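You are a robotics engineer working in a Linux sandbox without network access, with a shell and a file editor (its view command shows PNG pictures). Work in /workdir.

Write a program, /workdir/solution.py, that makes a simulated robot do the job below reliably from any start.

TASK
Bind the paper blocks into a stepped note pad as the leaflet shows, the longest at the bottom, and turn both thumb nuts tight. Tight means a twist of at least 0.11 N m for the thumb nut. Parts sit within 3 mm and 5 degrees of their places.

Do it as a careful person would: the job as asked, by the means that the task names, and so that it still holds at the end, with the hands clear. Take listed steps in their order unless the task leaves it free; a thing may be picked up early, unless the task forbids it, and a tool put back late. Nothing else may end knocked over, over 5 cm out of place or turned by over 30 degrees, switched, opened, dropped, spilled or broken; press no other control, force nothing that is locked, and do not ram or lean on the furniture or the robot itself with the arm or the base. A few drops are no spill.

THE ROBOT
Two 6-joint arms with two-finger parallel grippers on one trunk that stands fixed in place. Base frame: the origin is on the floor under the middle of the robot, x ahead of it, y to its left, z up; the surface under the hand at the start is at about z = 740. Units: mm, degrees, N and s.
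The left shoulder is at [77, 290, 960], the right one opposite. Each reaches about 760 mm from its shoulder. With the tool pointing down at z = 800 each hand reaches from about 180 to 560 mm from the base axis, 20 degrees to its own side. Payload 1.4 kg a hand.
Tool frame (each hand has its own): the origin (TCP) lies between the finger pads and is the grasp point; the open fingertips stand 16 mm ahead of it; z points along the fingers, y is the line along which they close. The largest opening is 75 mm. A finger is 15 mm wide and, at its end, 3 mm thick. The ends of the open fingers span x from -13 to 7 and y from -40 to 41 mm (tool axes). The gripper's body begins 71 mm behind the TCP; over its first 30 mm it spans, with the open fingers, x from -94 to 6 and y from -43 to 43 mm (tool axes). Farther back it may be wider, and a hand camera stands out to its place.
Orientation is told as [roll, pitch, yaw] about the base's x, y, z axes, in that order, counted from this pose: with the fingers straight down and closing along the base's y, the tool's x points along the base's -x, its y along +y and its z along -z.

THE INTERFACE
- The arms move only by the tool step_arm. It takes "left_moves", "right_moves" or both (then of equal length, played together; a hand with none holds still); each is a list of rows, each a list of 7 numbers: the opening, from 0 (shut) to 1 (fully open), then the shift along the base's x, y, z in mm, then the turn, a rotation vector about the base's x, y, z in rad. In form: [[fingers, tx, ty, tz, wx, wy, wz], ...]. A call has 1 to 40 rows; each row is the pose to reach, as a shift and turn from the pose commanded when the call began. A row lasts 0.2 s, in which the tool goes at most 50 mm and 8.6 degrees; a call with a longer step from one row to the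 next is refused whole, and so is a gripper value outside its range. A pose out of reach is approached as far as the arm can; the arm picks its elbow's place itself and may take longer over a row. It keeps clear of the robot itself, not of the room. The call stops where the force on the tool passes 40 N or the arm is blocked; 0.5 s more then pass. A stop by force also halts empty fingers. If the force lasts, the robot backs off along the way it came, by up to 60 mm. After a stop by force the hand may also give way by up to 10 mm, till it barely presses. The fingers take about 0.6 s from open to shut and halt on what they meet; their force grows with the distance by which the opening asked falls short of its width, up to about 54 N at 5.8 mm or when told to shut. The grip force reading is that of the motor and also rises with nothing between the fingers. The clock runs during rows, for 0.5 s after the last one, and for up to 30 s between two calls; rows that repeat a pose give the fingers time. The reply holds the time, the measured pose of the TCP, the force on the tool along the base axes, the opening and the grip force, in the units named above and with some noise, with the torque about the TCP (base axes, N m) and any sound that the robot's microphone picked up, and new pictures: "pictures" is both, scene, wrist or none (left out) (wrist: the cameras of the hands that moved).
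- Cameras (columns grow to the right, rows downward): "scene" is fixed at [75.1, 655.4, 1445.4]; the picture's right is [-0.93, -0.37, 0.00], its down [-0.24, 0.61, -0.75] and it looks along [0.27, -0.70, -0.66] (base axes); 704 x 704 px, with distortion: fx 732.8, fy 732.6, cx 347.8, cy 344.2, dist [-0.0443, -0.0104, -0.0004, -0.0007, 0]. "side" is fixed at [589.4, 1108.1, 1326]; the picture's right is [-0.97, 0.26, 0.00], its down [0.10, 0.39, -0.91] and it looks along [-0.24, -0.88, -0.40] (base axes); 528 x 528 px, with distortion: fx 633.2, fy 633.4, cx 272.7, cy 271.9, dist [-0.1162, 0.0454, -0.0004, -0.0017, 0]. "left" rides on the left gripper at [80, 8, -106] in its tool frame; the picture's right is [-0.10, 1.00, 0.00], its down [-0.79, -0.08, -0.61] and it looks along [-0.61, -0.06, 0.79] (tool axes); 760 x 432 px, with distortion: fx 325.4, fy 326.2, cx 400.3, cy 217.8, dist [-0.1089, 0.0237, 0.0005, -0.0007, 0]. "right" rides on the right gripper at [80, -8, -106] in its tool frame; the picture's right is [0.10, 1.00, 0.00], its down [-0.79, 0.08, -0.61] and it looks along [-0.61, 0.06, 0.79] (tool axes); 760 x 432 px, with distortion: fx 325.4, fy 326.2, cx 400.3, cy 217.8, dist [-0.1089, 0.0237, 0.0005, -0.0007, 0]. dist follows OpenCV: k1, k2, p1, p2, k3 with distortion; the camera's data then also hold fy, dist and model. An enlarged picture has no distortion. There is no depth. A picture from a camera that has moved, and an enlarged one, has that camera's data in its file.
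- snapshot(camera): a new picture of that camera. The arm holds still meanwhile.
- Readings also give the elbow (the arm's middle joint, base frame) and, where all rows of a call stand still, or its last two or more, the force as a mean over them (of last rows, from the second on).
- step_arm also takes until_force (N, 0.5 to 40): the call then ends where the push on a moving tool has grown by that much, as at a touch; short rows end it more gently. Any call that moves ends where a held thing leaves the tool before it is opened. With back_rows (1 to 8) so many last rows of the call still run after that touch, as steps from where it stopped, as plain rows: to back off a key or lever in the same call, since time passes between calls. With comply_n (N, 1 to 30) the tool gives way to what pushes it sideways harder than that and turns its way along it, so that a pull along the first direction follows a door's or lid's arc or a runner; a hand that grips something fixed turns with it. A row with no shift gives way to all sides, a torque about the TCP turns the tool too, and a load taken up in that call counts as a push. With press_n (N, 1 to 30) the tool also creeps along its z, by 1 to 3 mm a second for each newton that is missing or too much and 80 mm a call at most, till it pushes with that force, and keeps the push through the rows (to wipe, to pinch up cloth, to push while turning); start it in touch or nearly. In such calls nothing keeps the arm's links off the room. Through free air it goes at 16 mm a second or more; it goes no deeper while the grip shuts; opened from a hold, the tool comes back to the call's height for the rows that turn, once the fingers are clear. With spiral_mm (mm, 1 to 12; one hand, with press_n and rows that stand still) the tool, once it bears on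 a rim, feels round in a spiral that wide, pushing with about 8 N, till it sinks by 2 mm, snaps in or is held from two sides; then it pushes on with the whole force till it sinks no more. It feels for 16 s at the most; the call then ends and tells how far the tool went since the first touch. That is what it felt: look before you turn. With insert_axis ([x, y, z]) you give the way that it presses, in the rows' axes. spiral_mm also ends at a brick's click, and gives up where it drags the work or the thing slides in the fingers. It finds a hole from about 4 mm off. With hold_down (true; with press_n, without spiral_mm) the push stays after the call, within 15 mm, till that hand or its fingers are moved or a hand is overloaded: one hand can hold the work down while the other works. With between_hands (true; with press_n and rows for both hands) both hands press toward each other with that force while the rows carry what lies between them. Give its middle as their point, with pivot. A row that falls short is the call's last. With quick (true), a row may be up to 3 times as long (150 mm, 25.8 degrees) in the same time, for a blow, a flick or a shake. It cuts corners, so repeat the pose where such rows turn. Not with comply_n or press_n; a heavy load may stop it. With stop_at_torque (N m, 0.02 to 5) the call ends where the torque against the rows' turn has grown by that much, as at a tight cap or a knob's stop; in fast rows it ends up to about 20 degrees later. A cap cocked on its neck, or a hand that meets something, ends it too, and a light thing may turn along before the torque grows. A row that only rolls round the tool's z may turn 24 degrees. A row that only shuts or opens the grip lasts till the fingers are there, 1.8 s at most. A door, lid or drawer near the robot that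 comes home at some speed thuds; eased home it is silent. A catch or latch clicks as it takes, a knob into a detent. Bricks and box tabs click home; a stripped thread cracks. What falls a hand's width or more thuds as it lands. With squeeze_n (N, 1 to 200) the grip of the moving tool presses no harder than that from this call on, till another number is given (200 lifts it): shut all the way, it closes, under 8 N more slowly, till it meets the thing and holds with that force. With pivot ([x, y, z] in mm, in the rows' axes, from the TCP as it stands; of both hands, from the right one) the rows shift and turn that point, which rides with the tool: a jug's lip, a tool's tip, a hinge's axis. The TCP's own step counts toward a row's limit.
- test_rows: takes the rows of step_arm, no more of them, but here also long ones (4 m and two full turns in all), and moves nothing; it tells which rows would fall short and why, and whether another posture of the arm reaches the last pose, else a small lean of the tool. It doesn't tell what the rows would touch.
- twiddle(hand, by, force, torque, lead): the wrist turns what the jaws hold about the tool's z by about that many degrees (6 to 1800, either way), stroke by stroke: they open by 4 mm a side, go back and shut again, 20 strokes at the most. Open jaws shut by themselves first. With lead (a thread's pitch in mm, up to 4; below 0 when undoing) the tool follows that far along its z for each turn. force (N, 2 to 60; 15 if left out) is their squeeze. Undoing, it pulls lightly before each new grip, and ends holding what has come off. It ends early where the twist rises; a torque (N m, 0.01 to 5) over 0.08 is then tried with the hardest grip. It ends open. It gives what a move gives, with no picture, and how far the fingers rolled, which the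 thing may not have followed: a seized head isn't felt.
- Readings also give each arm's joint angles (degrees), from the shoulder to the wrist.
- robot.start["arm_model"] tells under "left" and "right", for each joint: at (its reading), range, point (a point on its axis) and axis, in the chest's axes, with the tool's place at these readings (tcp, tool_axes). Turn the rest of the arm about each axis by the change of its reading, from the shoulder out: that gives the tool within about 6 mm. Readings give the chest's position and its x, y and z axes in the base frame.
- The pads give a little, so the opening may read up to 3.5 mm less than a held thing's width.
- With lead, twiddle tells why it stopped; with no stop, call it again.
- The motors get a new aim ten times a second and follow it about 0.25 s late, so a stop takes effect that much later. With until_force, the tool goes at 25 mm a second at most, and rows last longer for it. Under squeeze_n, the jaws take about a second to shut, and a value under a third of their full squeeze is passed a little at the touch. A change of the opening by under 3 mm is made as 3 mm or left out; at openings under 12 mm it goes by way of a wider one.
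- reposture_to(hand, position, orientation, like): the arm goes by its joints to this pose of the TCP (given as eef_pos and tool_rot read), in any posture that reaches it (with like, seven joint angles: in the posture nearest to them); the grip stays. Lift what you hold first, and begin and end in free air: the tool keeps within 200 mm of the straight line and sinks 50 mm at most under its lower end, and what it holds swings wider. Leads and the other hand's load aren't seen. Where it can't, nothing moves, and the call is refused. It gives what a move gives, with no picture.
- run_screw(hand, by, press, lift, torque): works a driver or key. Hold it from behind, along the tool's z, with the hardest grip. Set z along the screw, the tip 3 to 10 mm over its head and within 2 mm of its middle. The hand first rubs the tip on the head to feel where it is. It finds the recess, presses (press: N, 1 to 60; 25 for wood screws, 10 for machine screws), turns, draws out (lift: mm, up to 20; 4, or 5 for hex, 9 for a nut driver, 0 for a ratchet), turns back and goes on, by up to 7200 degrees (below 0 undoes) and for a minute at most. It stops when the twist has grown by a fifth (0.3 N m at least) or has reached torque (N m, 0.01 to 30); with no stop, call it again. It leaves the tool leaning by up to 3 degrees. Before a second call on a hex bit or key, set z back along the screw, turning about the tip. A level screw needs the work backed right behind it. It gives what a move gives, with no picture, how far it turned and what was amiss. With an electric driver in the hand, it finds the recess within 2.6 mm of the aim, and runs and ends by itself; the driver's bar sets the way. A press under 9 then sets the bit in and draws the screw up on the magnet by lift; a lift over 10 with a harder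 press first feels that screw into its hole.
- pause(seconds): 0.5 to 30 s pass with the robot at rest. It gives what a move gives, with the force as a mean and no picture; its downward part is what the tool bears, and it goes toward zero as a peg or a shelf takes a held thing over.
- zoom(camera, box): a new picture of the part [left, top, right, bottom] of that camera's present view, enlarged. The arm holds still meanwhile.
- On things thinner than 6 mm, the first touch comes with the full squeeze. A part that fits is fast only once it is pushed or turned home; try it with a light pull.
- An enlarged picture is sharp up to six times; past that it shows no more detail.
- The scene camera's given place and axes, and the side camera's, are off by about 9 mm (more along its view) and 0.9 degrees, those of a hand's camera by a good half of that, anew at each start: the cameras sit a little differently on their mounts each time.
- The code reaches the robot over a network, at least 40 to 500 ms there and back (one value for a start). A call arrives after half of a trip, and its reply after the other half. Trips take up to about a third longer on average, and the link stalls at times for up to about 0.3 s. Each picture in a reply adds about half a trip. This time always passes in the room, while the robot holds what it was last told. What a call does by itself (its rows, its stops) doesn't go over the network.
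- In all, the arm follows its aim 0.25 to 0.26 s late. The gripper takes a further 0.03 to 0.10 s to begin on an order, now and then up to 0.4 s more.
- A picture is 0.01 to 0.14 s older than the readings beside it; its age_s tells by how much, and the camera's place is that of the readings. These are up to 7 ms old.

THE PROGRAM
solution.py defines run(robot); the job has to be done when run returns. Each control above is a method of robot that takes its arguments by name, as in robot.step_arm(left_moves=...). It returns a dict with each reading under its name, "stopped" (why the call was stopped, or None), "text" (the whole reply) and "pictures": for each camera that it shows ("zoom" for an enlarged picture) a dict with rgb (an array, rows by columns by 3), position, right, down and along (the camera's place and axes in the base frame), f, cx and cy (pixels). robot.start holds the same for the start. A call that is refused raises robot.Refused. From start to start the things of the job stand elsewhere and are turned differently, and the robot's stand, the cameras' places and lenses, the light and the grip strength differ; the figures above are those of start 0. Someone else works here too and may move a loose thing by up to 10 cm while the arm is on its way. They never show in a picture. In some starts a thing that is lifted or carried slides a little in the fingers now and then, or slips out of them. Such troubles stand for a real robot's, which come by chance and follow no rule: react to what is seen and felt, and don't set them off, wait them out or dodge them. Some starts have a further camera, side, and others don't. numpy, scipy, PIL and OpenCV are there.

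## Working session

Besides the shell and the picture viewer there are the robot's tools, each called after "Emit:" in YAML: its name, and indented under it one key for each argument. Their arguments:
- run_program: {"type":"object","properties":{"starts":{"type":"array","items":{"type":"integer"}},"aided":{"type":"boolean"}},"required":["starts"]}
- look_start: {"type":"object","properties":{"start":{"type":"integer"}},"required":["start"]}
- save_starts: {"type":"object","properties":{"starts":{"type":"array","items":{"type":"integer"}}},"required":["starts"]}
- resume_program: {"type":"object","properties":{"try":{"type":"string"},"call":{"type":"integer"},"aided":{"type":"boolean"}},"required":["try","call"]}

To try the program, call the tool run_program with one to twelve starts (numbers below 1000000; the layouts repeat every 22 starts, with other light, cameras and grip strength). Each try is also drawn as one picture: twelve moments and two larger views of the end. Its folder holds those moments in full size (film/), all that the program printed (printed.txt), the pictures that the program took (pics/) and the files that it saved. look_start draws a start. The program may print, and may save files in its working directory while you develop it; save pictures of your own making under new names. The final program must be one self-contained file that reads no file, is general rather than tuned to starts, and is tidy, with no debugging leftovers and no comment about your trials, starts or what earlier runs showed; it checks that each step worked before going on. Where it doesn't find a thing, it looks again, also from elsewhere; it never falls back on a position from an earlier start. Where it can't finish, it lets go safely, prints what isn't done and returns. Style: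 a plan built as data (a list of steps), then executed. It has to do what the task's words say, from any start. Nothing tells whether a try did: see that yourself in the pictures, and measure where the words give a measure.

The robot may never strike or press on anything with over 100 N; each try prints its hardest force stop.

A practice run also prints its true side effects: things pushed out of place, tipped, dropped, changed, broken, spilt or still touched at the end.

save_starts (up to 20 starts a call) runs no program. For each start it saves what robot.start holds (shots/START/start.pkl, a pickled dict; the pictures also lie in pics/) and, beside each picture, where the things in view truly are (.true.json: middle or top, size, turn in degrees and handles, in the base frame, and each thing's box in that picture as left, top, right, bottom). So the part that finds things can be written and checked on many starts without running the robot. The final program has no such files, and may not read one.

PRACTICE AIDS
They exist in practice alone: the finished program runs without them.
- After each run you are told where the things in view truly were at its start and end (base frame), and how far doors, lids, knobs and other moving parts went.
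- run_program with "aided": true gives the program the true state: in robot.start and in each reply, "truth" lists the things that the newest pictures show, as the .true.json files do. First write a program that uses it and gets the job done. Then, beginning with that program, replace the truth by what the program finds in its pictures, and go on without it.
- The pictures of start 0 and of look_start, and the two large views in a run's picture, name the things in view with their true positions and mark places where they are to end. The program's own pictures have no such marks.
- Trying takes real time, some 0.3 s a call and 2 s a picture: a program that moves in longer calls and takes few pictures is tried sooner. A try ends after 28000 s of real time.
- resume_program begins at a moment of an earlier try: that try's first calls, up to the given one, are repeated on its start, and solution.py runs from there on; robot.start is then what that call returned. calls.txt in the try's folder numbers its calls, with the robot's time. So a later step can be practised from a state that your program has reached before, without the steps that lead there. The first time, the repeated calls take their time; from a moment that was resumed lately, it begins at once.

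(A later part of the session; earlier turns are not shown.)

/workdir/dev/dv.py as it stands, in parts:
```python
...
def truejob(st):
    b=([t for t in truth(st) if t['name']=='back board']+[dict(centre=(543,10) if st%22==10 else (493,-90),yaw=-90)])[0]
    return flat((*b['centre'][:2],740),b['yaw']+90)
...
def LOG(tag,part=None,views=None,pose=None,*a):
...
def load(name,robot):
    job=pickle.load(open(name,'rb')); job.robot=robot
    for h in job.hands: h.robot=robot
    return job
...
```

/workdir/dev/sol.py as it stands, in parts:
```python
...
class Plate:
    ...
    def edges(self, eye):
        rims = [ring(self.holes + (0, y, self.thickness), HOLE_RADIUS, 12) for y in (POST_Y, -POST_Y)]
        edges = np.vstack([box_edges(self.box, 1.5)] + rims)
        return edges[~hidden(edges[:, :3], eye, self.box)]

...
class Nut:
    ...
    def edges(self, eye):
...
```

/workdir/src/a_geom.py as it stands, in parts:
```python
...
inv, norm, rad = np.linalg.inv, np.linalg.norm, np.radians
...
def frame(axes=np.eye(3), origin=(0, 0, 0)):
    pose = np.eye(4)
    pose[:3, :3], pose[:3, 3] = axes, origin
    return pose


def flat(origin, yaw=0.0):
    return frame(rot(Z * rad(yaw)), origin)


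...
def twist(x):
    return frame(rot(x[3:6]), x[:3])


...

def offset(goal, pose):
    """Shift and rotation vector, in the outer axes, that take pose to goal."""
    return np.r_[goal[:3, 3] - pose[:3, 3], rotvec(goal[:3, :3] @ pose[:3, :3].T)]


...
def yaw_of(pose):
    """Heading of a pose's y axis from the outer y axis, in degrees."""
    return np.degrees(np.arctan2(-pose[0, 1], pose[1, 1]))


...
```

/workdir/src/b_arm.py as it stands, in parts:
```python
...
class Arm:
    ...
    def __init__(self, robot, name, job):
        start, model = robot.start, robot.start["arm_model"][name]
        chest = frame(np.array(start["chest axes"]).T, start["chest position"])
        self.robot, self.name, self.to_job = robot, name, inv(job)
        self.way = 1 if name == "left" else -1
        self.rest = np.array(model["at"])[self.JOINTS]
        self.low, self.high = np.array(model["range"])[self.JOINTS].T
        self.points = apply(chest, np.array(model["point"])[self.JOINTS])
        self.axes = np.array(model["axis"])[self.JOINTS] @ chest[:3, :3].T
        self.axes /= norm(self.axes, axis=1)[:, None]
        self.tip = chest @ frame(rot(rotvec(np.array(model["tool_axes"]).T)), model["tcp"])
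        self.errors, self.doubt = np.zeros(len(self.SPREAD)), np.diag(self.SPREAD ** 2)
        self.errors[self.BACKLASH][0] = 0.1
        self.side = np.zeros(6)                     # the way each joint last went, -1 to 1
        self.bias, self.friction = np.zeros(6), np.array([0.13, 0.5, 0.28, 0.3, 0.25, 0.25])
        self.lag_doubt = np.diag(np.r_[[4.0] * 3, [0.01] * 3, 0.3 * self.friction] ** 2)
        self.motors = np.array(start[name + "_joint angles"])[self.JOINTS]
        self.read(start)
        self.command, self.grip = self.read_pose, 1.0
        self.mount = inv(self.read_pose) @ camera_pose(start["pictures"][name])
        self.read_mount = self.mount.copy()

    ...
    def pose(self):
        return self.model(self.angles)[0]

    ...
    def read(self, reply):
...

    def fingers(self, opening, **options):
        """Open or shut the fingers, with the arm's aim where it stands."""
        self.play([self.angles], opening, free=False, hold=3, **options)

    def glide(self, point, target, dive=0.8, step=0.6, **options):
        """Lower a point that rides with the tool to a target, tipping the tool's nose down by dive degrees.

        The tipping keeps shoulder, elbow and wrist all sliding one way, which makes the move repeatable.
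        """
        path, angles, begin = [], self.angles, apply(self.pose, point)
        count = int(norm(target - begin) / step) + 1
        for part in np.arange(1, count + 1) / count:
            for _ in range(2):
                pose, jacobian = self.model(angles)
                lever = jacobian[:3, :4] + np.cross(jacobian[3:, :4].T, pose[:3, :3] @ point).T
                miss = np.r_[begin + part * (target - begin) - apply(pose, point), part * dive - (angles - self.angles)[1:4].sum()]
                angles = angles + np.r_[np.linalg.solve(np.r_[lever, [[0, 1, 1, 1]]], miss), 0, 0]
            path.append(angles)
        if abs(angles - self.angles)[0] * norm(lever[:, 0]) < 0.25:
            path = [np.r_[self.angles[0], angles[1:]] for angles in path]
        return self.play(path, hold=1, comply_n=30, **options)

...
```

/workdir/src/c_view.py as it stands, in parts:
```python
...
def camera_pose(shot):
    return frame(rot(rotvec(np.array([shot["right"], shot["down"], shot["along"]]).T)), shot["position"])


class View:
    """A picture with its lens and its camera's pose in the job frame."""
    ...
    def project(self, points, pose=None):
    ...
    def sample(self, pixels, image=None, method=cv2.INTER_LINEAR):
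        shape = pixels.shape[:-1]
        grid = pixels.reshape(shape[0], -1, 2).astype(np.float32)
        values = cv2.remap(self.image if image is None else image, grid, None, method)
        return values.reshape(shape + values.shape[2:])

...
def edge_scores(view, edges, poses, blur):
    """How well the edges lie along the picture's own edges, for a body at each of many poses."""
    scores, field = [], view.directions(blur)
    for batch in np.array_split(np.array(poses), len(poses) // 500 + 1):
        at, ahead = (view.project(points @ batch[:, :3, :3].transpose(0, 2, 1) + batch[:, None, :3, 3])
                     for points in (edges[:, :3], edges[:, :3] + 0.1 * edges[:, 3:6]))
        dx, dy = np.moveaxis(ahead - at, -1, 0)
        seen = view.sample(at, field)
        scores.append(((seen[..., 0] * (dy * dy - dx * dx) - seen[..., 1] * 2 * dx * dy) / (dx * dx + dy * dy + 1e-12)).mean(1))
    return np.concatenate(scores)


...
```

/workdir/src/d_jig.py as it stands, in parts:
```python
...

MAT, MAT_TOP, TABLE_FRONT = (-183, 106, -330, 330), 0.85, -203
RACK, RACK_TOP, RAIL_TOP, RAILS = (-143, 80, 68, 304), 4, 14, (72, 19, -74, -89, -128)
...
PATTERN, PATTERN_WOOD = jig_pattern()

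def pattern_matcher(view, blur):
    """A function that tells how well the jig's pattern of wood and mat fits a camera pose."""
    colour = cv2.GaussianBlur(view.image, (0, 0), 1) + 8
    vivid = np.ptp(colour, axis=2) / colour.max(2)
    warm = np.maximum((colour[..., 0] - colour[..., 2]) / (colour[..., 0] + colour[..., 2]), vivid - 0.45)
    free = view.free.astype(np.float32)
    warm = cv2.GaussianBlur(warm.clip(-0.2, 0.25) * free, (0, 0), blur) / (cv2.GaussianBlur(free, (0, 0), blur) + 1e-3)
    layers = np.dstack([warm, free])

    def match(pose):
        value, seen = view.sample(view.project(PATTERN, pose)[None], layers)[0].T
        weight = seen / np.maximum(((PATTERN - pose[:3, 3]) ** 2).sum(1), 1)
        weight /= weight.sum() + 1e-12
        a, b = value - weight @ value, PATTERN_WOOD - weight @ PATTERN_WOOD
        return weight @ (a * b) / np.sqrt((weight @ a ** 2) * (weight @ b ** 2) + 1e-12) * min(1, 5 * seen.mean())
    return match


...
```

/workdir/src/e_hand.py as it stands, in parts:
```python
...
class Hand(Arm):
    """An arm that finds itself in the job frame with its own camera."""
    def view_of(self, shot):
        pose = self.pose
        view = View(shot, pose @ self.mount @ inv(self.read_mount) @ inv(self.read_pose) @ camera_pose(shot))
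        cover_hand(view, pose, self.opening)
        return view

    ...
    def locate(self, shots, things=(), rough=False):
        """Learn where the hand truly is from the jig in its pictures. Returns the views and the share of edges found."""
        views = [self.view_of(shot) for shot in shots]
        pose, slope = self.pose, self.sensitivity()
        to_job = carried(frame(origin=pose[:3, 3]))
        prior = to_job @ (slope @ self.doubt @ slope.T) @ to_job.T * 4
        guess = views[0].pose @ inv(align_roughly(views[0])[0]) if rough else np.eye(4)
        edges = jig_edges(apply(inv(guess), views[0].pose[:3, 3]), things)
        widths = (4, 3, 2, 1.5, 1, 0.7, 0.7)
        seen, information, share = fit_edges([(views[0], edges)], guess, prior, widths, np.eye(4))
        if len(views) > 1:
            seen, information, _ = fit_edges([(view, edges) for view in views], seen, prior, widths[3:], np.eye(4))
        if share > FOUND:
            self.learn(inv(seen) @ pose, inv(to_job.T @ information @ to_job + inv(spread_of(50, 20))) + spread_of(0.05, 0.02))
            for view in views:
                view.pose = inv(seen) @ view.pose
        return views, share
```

```bash
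cd /workdir; python3 - <<'E'
s=open('src/b_arm.py').read()
a=s.index("    def fingers("); b=s.index("    def glide(")
s=s[:a]+'''    def fingers(self, opening, **options):
        """Open or shut the fingers, with the arm at rest."""
        self.grip = opening / 75
        self.read(self.robot.step_arm(**{self.name + "_moves": [[self.grip] + [0.0] * 6] * 4}, pictures="none", **options))

'''+s[b:]
s=s.replace("np.array([0.13, 0.5, 0.28, 0.3, 0.25, 0.25])","np.array([0.12, 0.5, 0.2, 0.22, 0.2, 0.18])")
open('src/b_arm.py','w').write(s)
s=open('src/d_jig.py').read()
a=s.index("def pattern_matcher(")
s=s[:a]+'''def pattern_matcher(view, blur, stride=1):
    """A function that tells how well the pattern of wood and mat fits the view, for the jig at each of some poses."""
    colour = cv2.GaussianBlur(view.image, (0, 0), 1) + 8
    vivid = np.ptp(colour, axis=2) / colour.max(2)
    warm = np.maximum((colour[..., 0] - colour[..., 2]) / (colour[..., 0] + colour[..., 2]), vivid - 0.45)
    free = view.free.astype(np.float32)
    warm = cv2.GaussianBlur(warm.clip(-0.2, 0.25) * free, (0, 0), blur) / (cv2.GaussianBlur(free, (0, 0), blur) + 1e-3)
    layers, wood = np.dstack([warm, free]), PATTERN_WOOD[::stride]

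    def match(poses):
        points = spread_out(poses, PATTERN[::stride])
        value, seen = np.moveaxis(view.sample(view.project(points), layers), -1, 0)
        weight = seen / np.maximum(((points - view.pose[:3, 3]) ** 2).sum(2), 1)
        weight /= weight.sum(1, keepdims=True) + 1e-12
        a, b = (x - (weight * x).sum(1, keepdims=True) for x in (value, wood))
        ab, aa, bb = ((weight * x).sum(1) for x in (a * b, a * a, b * b))
        return ab / np.sqrt(aa * bb + 1e-9) * np.minimum(1, 2.5 * seen.mean(1))
    return lambda poses: np.concatenate([match(batch) for batch in batches(poses)])


def guess_jig(views, count=4):
    """The likeliest poses of the jig on the table, from views in the base frame."""
    poses = np.array([flat((x, y, TABLE_HEIGHT), yaw) for x in range(340, 641, 20) for y in range(-420, 421, 20)
                      for yaw in range(-60, 61, 10)])
    matchers = [pattern_matcher(view, 5, 7) for view in views]
    scores, guesses = sum(np.maximum(match(poses), 0) ** 2 for match in matchers), []
    steps = np.array([flat((x, y, 0), yaw) for x in range(-15, 16, 5) for y in range(-15, 16, 5) for yaw in range(-8, 9, 2)])
    for _ in range(count):
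        best = poses[np.argmax(scores)]
        scores[norm(poses[:, :3, 3] - best[:3, 3], axis=1) < 70] = -1
        near = sum(np.maximum(match(best @ steps), 0) ** 2 for match in matchers)
        guesses.append((near.max(), best @ steps[np.argmax(near)]))
    LOG("jig", None, None, None, *[(round(g[0], 2), np.round(g[1][:2, 3]).tolist(), round(yaw_of(g[1]))) for g in guesses])
    return [pose for _, pose in sorted(guesses, key=lambda guess: -guess[0])]


def align_roughly(view):
    """The jig's pose that best fits its pattern in a view whose camera may be turned and shifted somewhat."""
    def nudged(pose, x):
        return view.pose @ twist(x) @ inv(view.pose) @ pose

    turns = rad(np.arange(-8, 8.1, 2))
    poses = [nudged(np.eye(4), np.r_[0, 0, 0, a, b, c]) for a in turns for b in turns for c in turns[1:-1]]
    best = poses[np.argmax(pattern_matcher(view, 5, 3)(poses))]
    scale = np.array([4, 4, 4, 0.012, 0.012, 0.012])
    for blur in (4, 2):
        match = pattern_matcher(view, blur)
        fit = minimize(lambda x: 2e-4 * x @ x - match([nudged(best, x * scale)])[0], np.zeros(6), method="Powell",
                       options=dict(xtol=0.05, ftol=1e-3))
        best = nudged(best, fit.x * scale)
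    return best
'''
s=s.replace("MAT, MAT_TOP, TABLE_FRONT =","TABLE_HEIGHT = 740\nMAT, MAT_TOP, TABLE_FRONT =")
open('src/d_jig.py','w').write(s)
s=open('src/e_hand.py').read()
s=s.replace("views[0].pose @ inv(align_roughly(views[0])[0]) if rough","align_roughly(views[0]) if rough")
open('src/e_hand.py','w').write(s)
s=open('src/a_geom.py').read()
s=s.replace('''def offset(goal, pose):''','''def spread_out(poses, points):
    """The points under each of the poses."""
    return points @ poses[:, :3, :3].transpose(0, 2, 1) + poses[:, None, :3, 3]


def batches(poses):
    return np.array_split(np.array(poses), len(poses) // 500 + 1)


def offset(goal, pose):''')
open('src/a_geom.py','w').write(s)
s=open('src/c_view.py').read()
s=s.replace('''    for batch in np.array_split(np.array(poses), len(poses) // 500 + 1):
        at, ahead = (view.project(points @ batch[:, :3, :3].transpose(0, 2, 1) + batch[:, None, :3, 3])
                     for points in (edges[:, :3], edges[:, :3] + 0.1 * edges[:, 3:6]))
''','''    for batch in batches(poses):
        at, ahead = (view.project(spread_out(batch, edges[:, :3] + step * edges[:, 3:6])) for step in (0, 0.1))
''')
open('src/c_view.py','w').write(s)
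E
python3 dev/build.py
cat > dev/t4.py <<'E'
from dv import *
QUIET[0]=False; import sol; out=[]; sol.LOG=lambda *a:out.append(a[4:])
for st in map(int,sys.argv[1:]):
    class R: start=pickle.load(open(f'/workdir/shots/{st}/start.pkl','rb'))
    H={n:Hand(R,n,np.eye(4)) for n in('left','right')}; t0=time.time()
    views=[H[c].view_of(s) if c in H else View(s,camera_pose(s)) for c,s in R.start['pictures'].items()]
    g=guess_jig(views); e=inv(truejob(st))@g[0]; sc=sorted([x[0] for x in out[-1]])[::-1]
    print(st,len(views),'err',e[:2,3].round(),round(yaw_of(e)),sc[:2],'%.0fs'%(time.time()-t0),flush=True)
E
cd dev; export OMP_NUM_THREADS=1; (python3 t4.py $(seq 0 20) > /tmp/a.txt &  python3 t4.py $(seq 21 41) > /tmp/b.txt; wait); paste /tmp/a.txt /tmp/b.txt | sed 's/np.float64//g'
```

```text
0 4 err [2. 5.] 2 [(0.92), (0.67)] 4s	21 4 err [ -3. -10.] 0 [(1.07), (0.58)] 4s
1 4 err [-8.  5.] 0 [(1.23), (0.82)] 4s	22 4 err [ 7. 10.] 2 [(1.02), (0.86)] 4s
2 4 err [-8. 15.] 0 [(1.13), (0.71)] 4s	23 4 err [-18.  -5.] 0 [(1.47), (0.88)] 4s
3 4 err [ 3. -2.] 1 [(1.14), (0.56)] 4s	24 4 err [-3. -5.] 0 [(1.22), (0.87)] 4s
4 4 err [-3. -5.] 0 [(1.36), (0.82)] 4s	25 4 err [  4. -17.] 1 [(1.53), (0.49)] 4s
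5 4 err [-8.  5.] 0 [(1.15), (0.61)] 4s	26 4 err [ -3. -10.] 0 [(1.38), (0.84)] 4s
6 4 err [-3.  5.] 2 [(0.89), (0.41)] 3s	27 4 err [-8.  0.] 0 [(0.88), (0.57)] 4s
7 4 err [-8. -5.] 0 [(1.81), (1.1)] 4s	28 4 err [  2. -10.] 2 [(0.76), (0.44)] 4s
8 4 err [-3.  5.] 0 [(1.51), (0.73)] 4s	29 4 err [-8. -5.] 0 [(1.26), (0.83)] 4s
9 4 err [ 2. 15.] 0 [(0.99), (0.39)] 4s	30 4 err [-3.  0.] 0 [(1.0), (0.63)] 4s
10 4 err [12.  5.] 0 [(0.79), (0.46)] 4s	31 4 err [-3.  0.] 0 [(0.69), (0.52)] 4s
11 4 err [-13.   5.] 0 [(1.21), (0.59)] 4s	32 4 err [7. 5.] 2 [(1.15), (0.7)] 4s
12 4 err [-3.  5.] 0 [(1.28), (0.85)] 4s	33 4 err [-8.  5.] 2 [(1.19), (0.67)] 4s
13 4 err [2. 0.] 2 [(1.02), (0.56)] 4s	34 4 err [ 2. 15.] 0 [(1.25), (0.77)] 4s
14 4 err [-3.  0.] 0 [(1.05), (0.58)] 4s	35 4 err [-3.  0.] 2 [(0.89), (0.63)] 4s
15 4 err [-8.  0.] 0 [(0.95), (0.7)] 4s	36 4 err [-3.  5.] 0 [(1.42), (0.7)] 4s
16 4 err [7. 5.] -2 [(0.87), (0.49)] 4s	37 4 err [ 2. -5.] 2 [(1.05), (0.62)] 4s
17 4 err [-23. -15.] 0 [(0.55), (0.55)] 4s	38 4 err [2. 0.] 0 [(0.91), (0.7)] 4s
18 4 err [-8.  0.] 0 [(1.07), (0.58)] 4s	39 4 err [ 12. -10.] 2 [(1.09), (0.59)] 4s
19 4 err [ -3. -10.] 0 [(1.25), (0.89)] 4s	40 4 err [-3.  0.] 0 [(1.52), (0.89)] 4s
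20 4 err [ 2. -5.] 0 [(1.19), (0.75)] 4s	41 4 err [ -3. -10.] 0 [(1.11), (0.53)] 4s
```

```bash
cd /workdir; ls; ls src dev; wc -l src/*
```

```text
dev
pics
runs
shots
solution.py
src
start0
tab.py
dev:
__pycache__
build.py
cal.pkl
cal1.py
cal2.py
cal3.py
cam.py
coarse.py
dv.py
edge.py
fing.py
fing2.py
finger.pkl
fr.py
h.py
jig.py
kin.py
mont.py
n1.py
n2.py
n3.py
n4.py
par.pkl
sol.py
t1.py
t2.py
t3.py
t4.py

src:
a_geom.py
b_arm.py
c_view.py
d_jig.py
e_hand.py
f_parts.py
h_job.py
   76 src/a_geom.py
  209 src/b_arm.py
  207 src/c_view.py
  109 src/d_jig.py
   69 src/e_hand.py
  162 src/f_parts.py
  124 src/h_job.py
  956 total
```

```bash
cd /workdir; cat src/a_geom.py src/b_arm.py
```

```text
import cv2
import numpy as np
from scipy.optimize import minimize
from scipy.spatial.transform import Rotation

# ---------------------------------------------------------------- geometry

X, Y, Z = np.eye(3)
DOWN = np.diag([-1.0, 1.0, -1.0])           # tool axes at roll = pitch = yaw = 0
inv, norm, rad = np.linalg.inv, np.linalg.norm, np.radians


def rot(vector):
    return cv2.Rodrigues(np.asarray(vector, float))[0]


def rotvec(matrix):
    return Rotation.from_matrix(matrix).as_rotvec()


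def frame(axes=np.eye(3), origin=(0, 0, 0)):
    pose = np.eye(4)
    pose[:3, :3], pose[:3, 3] = axes, origin
    return pose


def flat(origin, yaw=0.0):
    return frame(rot(Z * rad(yaw)), origin)


def tool(origin, yaw=0.0, tilt=0.0):
    """Tool pose with the fingers leaning forward by tilt about their closing line."""
    return frame(rot(Z * rad(yaw)) @ rot(-Y * rad(tilt)) @ DOWN, origin)


def twist(x):
    return frame(rot(x[3:6]), x[:3])


def shifted(pose, shift):
    return frame(origin=shift) @ pose


def apply(pose, points):
    return np.asarray(points, float) @ pose[:3, :3].T + pose[:3, 3]


def spread_out(poses, points):
    """The points under each of the poses."""
    return points @ poses[:, :3, :3].transpose(0, 2, 1) + poses[:, None, :3, 3]


def batches(poses):
    return np.array_split(np.array(poses), len(poses) // 500 + 1)


def offset(goal, pose):
    """Shift and rotation vector, in the outer axes, that take pose to goal."""
    return np.r_[goal[:3, 3] - pose[:3, 3], rotvec(goal[:3, :3] @ pose[:3, :3].T)]


def moved(pose, step):
    return frame(rot(step[3:]) @ pose[:3, :3], pose[:3, 3] + step[:3])


def yaw_of(pose):
    """Heading of a pose's y axis from the outer y axis, in degrees."""
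    return np.degrees(np.arctan2(-pose[0, 1], pose[1, 1]))


def lean_of(pose):
    return np.degrees(np.arccos(np.clip(pose[2, 2], -1, 1)))


def wrap(angle, period=360.0):
    return (angle + period / 2) % period - period / 2


# ---------------------------------------------------------------- arms

class Trouble(Exception):
    """A step did not work."""


class Arm:
    """One arm, moved in the job frame.

    The readings are off by joint offsets, sag and backlash; a Kalman filter learns these from the
    pictures. Friction makes each joint trail its aim, so the aim is set ahead the way the joint goes;
    a second filter learns by how much.
    """
    JOINTS = [0, 1, 3, 4, 5, 6]
    OFFSET, SAG, BASE, FLANGE, BACKLASH, DRIFT = (slice(6 * k, 6 * k + 6) for k in range(6))
    SPREAD = np.r_[[2.0] * 6, [1.0] * 6, [12.0] * 3, [0.015] * 3, [2.0] * 3, [0.008] * 3, [0.08] * 6, [0.06] * 6]

    def __init__(self, robot, name, job):
        start, model = robot.start, robot.start["arm_model"][name]
        chest = frame(np.array(start["chest axes"]).T, start["chest position"])
        self.robot, self.name, self.to_job = robot, name, inv(job)
        self.way = 1 if name == "left" else -1
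        self.rest = np.array(model["at"])[self.JOINTS]
        self.low, self.high = np.array(model["range"])[self.JOINTS].T
        self.points = apply(chest, np.array(model["point"])[self.JOINTS])
        self.axes = np.array(model["axis"])[self.JOINTS] @ chest[:3, :3].T
        self.axes /= norm(self.axes, axis=1)[:, None]
        self.tip = chest @ frame(rot(rotvec(np.array(model["tool_axes"]).T)), model["tcp"])
        self.errors, self.doubt = np.zeros(len(self.SPREAD)), np.diag(self.SPREAD ** 2)
        self.errors[self.BACKLASH][0] = 0.1
        self.side = np.zeros(6)                     # the way each joint last went, -1 to 1
        self.bias, self.friction = np.zeros(6), np.array([0.12, 0.5, 0.2, 0.22, 0.2, 0.18])
        self.lag_doubt = np.diag(np.r_[[4.0] * 3, [0.01] * 3, 0.3 * self.friction] ** 2)
        self.motors = np.array(start[name + "_joint angles"])[self.JOINTS]
        self.read(start)
        self.command, self.grip = self.read_pose, 1.0
        self.mount = inv(self.read_pose) @ camera_pose(start["pictures"][name])
        self.read_mount = self.mount.copy()

    def chain(self, angles, pose=np.eye(4)):
        axes, points = np.empty((6, 3)), np.empty((6, 3))
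        for k in range(6):
            axes[k], points[k] = pose[:3, :3] @ self.axes[k], apply(pose, self.points[k])
            turn = rot(self.axes[k] * rad(angles[k] - self.rest[k]))
            pose = pose @ frame(turn, self.points[k] - turn @ self.points[k])
        pose = pose @ self.tip
        return pose, rad(np.c_[np.cross(axes, pose[:3, 3] - points), axes].T)

    def loads(self, angles):
        """Roughly how hard the hand's weight turns each joint."""
        pose, jacobian = self.chain(angles)
        return -np.degrees(jacobian[2] + np.cross(jacobian[3:].T, pose[:3, :3] @ (-44, 0, -110))[:, 2]) / 200

    def model(self, angles):
        """True tool pose in the job frame at these link angles, and its Jacobian."""
        e = self.errors
        true = angles + e[self.OFFSET] + e[self.SAG] * self.loads(angles) + e[self.DRIFT]
        pose, jacobian = self.chain(true, self.to_job @ twist(e[self.BASE]))
        return pose @ twist(e[self.FLANGE]), jacobian

    def solve(self, goal, angles=None, model=None, margin=1.5):
        """Joint angles for a pose, and by how much they miss it."""
        angles = (self.angles if angles is None else angles).copy()
        weight = np.array([1, 1, 1, 200, 200, 200])
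        for _ in range(25):
            pose, jacobian = (model or self.model)(angles)
            miss, jacobian = offset(goal, pose) * weight, jacobian * weight[:, None]
            if norm(miss) < 0.02:
                break
            step = np.linalg.solve(jacobian.T @ jacobian + 1e-3 * min(norm(miss), 50) * np.eye(6), jacobian.T @ miss)
            new = np.clip(angles + step / max(1, abs(step).max() / 20), self.low + margin, self.high - margin)
            if abs(new - angles).max() < 0.002:
                break
            angles = new
        return angles, norm(miss)

    @property
    def angles(self):
        return self.motors - self.errors[self.BACKLASH] * self.side

    @property
    def pose(self):
        return self.model(self.angles)[0]

    def heading_to(self, point):
        """The heading from the shoulder to a point."""
        x, y, _ = point - apply(self.to_job, self.points[0])
        return np.degrees(np.arctan2(y, x))

    def read(self, reply):
        self.reply = reply
        turn = Rotation.from_euler("xyz", reply[self.name + "_tool_rot"], degrees=True).as_matrix()
        self.read_pose = frame(turn @ DOWN, reply[self.name + "_eef_pos"])
        self.opening = reply[self.name + "_opening"]
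        guess = np.array(reply[self.name + "_joint angles"])[self.JOINTS]
        motors = self.solve(self.read_pose, guess, self.chain, margin=-5)[0]
        keep = np.ones(len(self.SPREAD))
        keep[self.DRIFT] = np.exp(-0.02 - norm(motors - self.motors) / 25)
        self.errors *= keep
        self.doubt = self.doubt * np.outer(keep, keep) + np.diag((1 - keep ** 2) * self.SPREAD ** 2)
        self.motors = motors

    def sensitivity(self):
        """How the tool's pose depends on the errors."""
        pose, jacobian = self.model(self.angles)
        base, turn = self.to_job, pose[:3, :3]
        swing = np.c_[np.cross(base[:3, :3].T, pose[:3, 3] - base[:3, 3]), base[:3, :3].T].T
        return np.c_[jacobian, jacobian * self.loads(self.angles), np.r_[base[:3, :3], np.zeros((3, 3))], swing,
                     np.kron(np.eye(2), turn), -jacobian * self.side, jacobian]

    def learn(self, pose, spread):
        """Take in a measured tool pose with its covariance."""
        first = self.errors.copy()
        for _ in range(3):
            slope = self.sensitivity()
            gain = self.doubt @ slope.T @ inv(slope @ self.doubt @ slope.T + spread)
            self.errors = first + gain @ (offset(pose, self.pose) + slope @ (self.errors - first))
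        self.doubt -= gain @ slope @ self.doubt
        self.doubt = (self.doubt + self.doubt.T) / 2

    def play(self, path, grip=None, free=True, hold=0, **options):
        """Run through joint angles, one set a row. free: nothing but friction holds the arm back."""
        self.grip = self.grip if grip is None else grip / 75
        start = last = self.angles
        aim, commands = self.motors, [self.command]
        for angles in path:
            going = abs(angles - last) > 0.01
            self.side = np.where(going, np.sign(angles - last), self.side)
            aim = np.where(going, angles + (self.friction + self.errors[self.BACKLASH]) * self.side, aim)
            last, begin = np.where(going, angles, last), commands[-1]
            step = offset(moved(self.chain(aim)[0], self.bias), begin)
            count = int(max(norm(step[:3]) / 49, np.degrees(norm(step[3:])) / 8.4)) + 1
            commands += [moved(begin, step * (k + 1) / count) for k in range(count)]
        commands += commands[-1:] * hold
        for first in range(1, len(commands), 40):
            rows = [[self.grip, *map(float, offset(pose, self.command))] for pose in commands[first:first + 40]]
            self.read(self.robot.step_arm(**{self.name + "_moves": rows}, pictures="none", **options))
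            self.command = commands[first + len(rows) - 1]
            if self.reply["stopped"]:
                self.command = moved(self.read_pose, self.bias)
                return self.reply["stopped"]
        if free:
            self.learn_lag(last + self.errors[self.BACKLASH] * self.side, last - start)
        return None

    def learn_lag(self, wanted, change):
        """Learn from where the motors came to rest how far the command must lead them."""
        pose, jacobian = self.chain(wanted)
        slid = abs(change) > 0.1
        slope = np.c_[np.eye(6), jacobian * self.side * slid]
        self.lag_doubt[:6, :6] += (0.02 + norm(change) / 60) * np.diag([0.6, 0.6, 1.5] + [0.002] * 3) ** 2
        noise = np.diag([0.8, 0.8, 1.2] + [0.002] * 3) ** 2 + jacobian * np.where(slid, 0.003, 1.0) @ jacobian.T
        gain = self.lag_doubt @ slope.T @ inv(slope @ self.lag_doubt @ slope.T + noise)
        step = gain @ offset(pose, self.read_pose)
        self.bias, self.friction = self.bias + step[:6], np.clip(self.friction + step[6:], 0.03, 1.5)
        self.lag_doubt -= gain @ slope @ self.lag_doubt

    def fingers(self, opening, **options):
        """Open or shut the fingers, with the arm at rest."""
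        self.grip = opening / 75
        self.read(self.robot.step_arm(**{self.name + "_moves": [[self.grip] + [0.0] * 6] * 4}, pictures="none", **options))

    def glide(self, point, target, dive=0.8, step=0.6, **options):
        """Lower a point that rides with the tool to a target, tipping the tool's nose down by dive degrees.

        The tipping keeps shoulder, elbow and wrist all sliding one way, which makes the move repeatable.
        """
        path, angles, begin = [], self.angles, apply(self.pose, point)
        count = int(norm(target - begin) / step) + 1
        for part in np.arange(1, count + 1) / count:
            for _ in range(2):
                pose, jacobian = self.model(angles)
                lever = jacobian[:3, :4] + np.cross(jacobian[3:, :4].T, pose[:3, :3] @ point).T
                miss = np.r_[begin + part * (target - begin) - apply(pose, point), part * dive - (angles - self.angles)[1:4].sum()]
                angles = angles + np.r_[np.linalg.solve(np.r_[lever, [[0, 1, 1, 1]]], miss), 0, 0]
            path.append(angles)
        if abs(angles - self.angles)[0] * norm(lever[:, 0]) < 0.25:
            path = [np.r_[self.angles[0], angles[1:]] for angles in path]
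        return self.play(path, hold=1, comply_n=30, **options)

    def nose_up(self, goal, point, degrees):
        """The goal, tipped back about a point of the tool so that glides bring it level."""
        axis = self.model(self.solve(goal)[0])[1][3:, 1]
        centre = apply(goal, point)
        return frame(origin=centre) @ frame(rot(-axis / norm(axis) * rad(degrees))) @ frame(origin=-centre) @ goal

    def line(self, goals, step=40.0, turn=7.0):
        """Joint angles along straight lines through the goals, slowing toward the end."""
        path, pose, angles = [], self.pose, self.angles
        for index, goal in enumerate(goals):
            change = offset(goal, pose)
            count = int(np.ceil(max(norm(change[:3]) / step, np.degrees(norm(change[3:])) / turn, 1e-3)))
            parts = list(np.arange(1, count + 1) / count)
            if index == len(goals) - 1:
                size = max(norm(change[:3]), 300 * norm(change[3:]), 1e-3)
                parts[-1:] = [1 - left / size for left in (8, 2.5, 0.7) if left < 0.6 * size / count] + [1]
            for part in parts:
                angles, miss = self.solve(moved(pose, change * part), angles)
                if miss > (4.0 if part == 1 and index == len(goals) - 1 else 15.0):
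                    raise Trouble(f"the {self.name} hand cannot reach there")
                path.append(angles)
            pose = goal
        return path

    def go(self, *goals, step=40.0, turn=7.0, **options):
        """Move through the goals. Returns why the move was stopped, if it was."""
        return self.play(self.line(goals, step, turn), **options)
```

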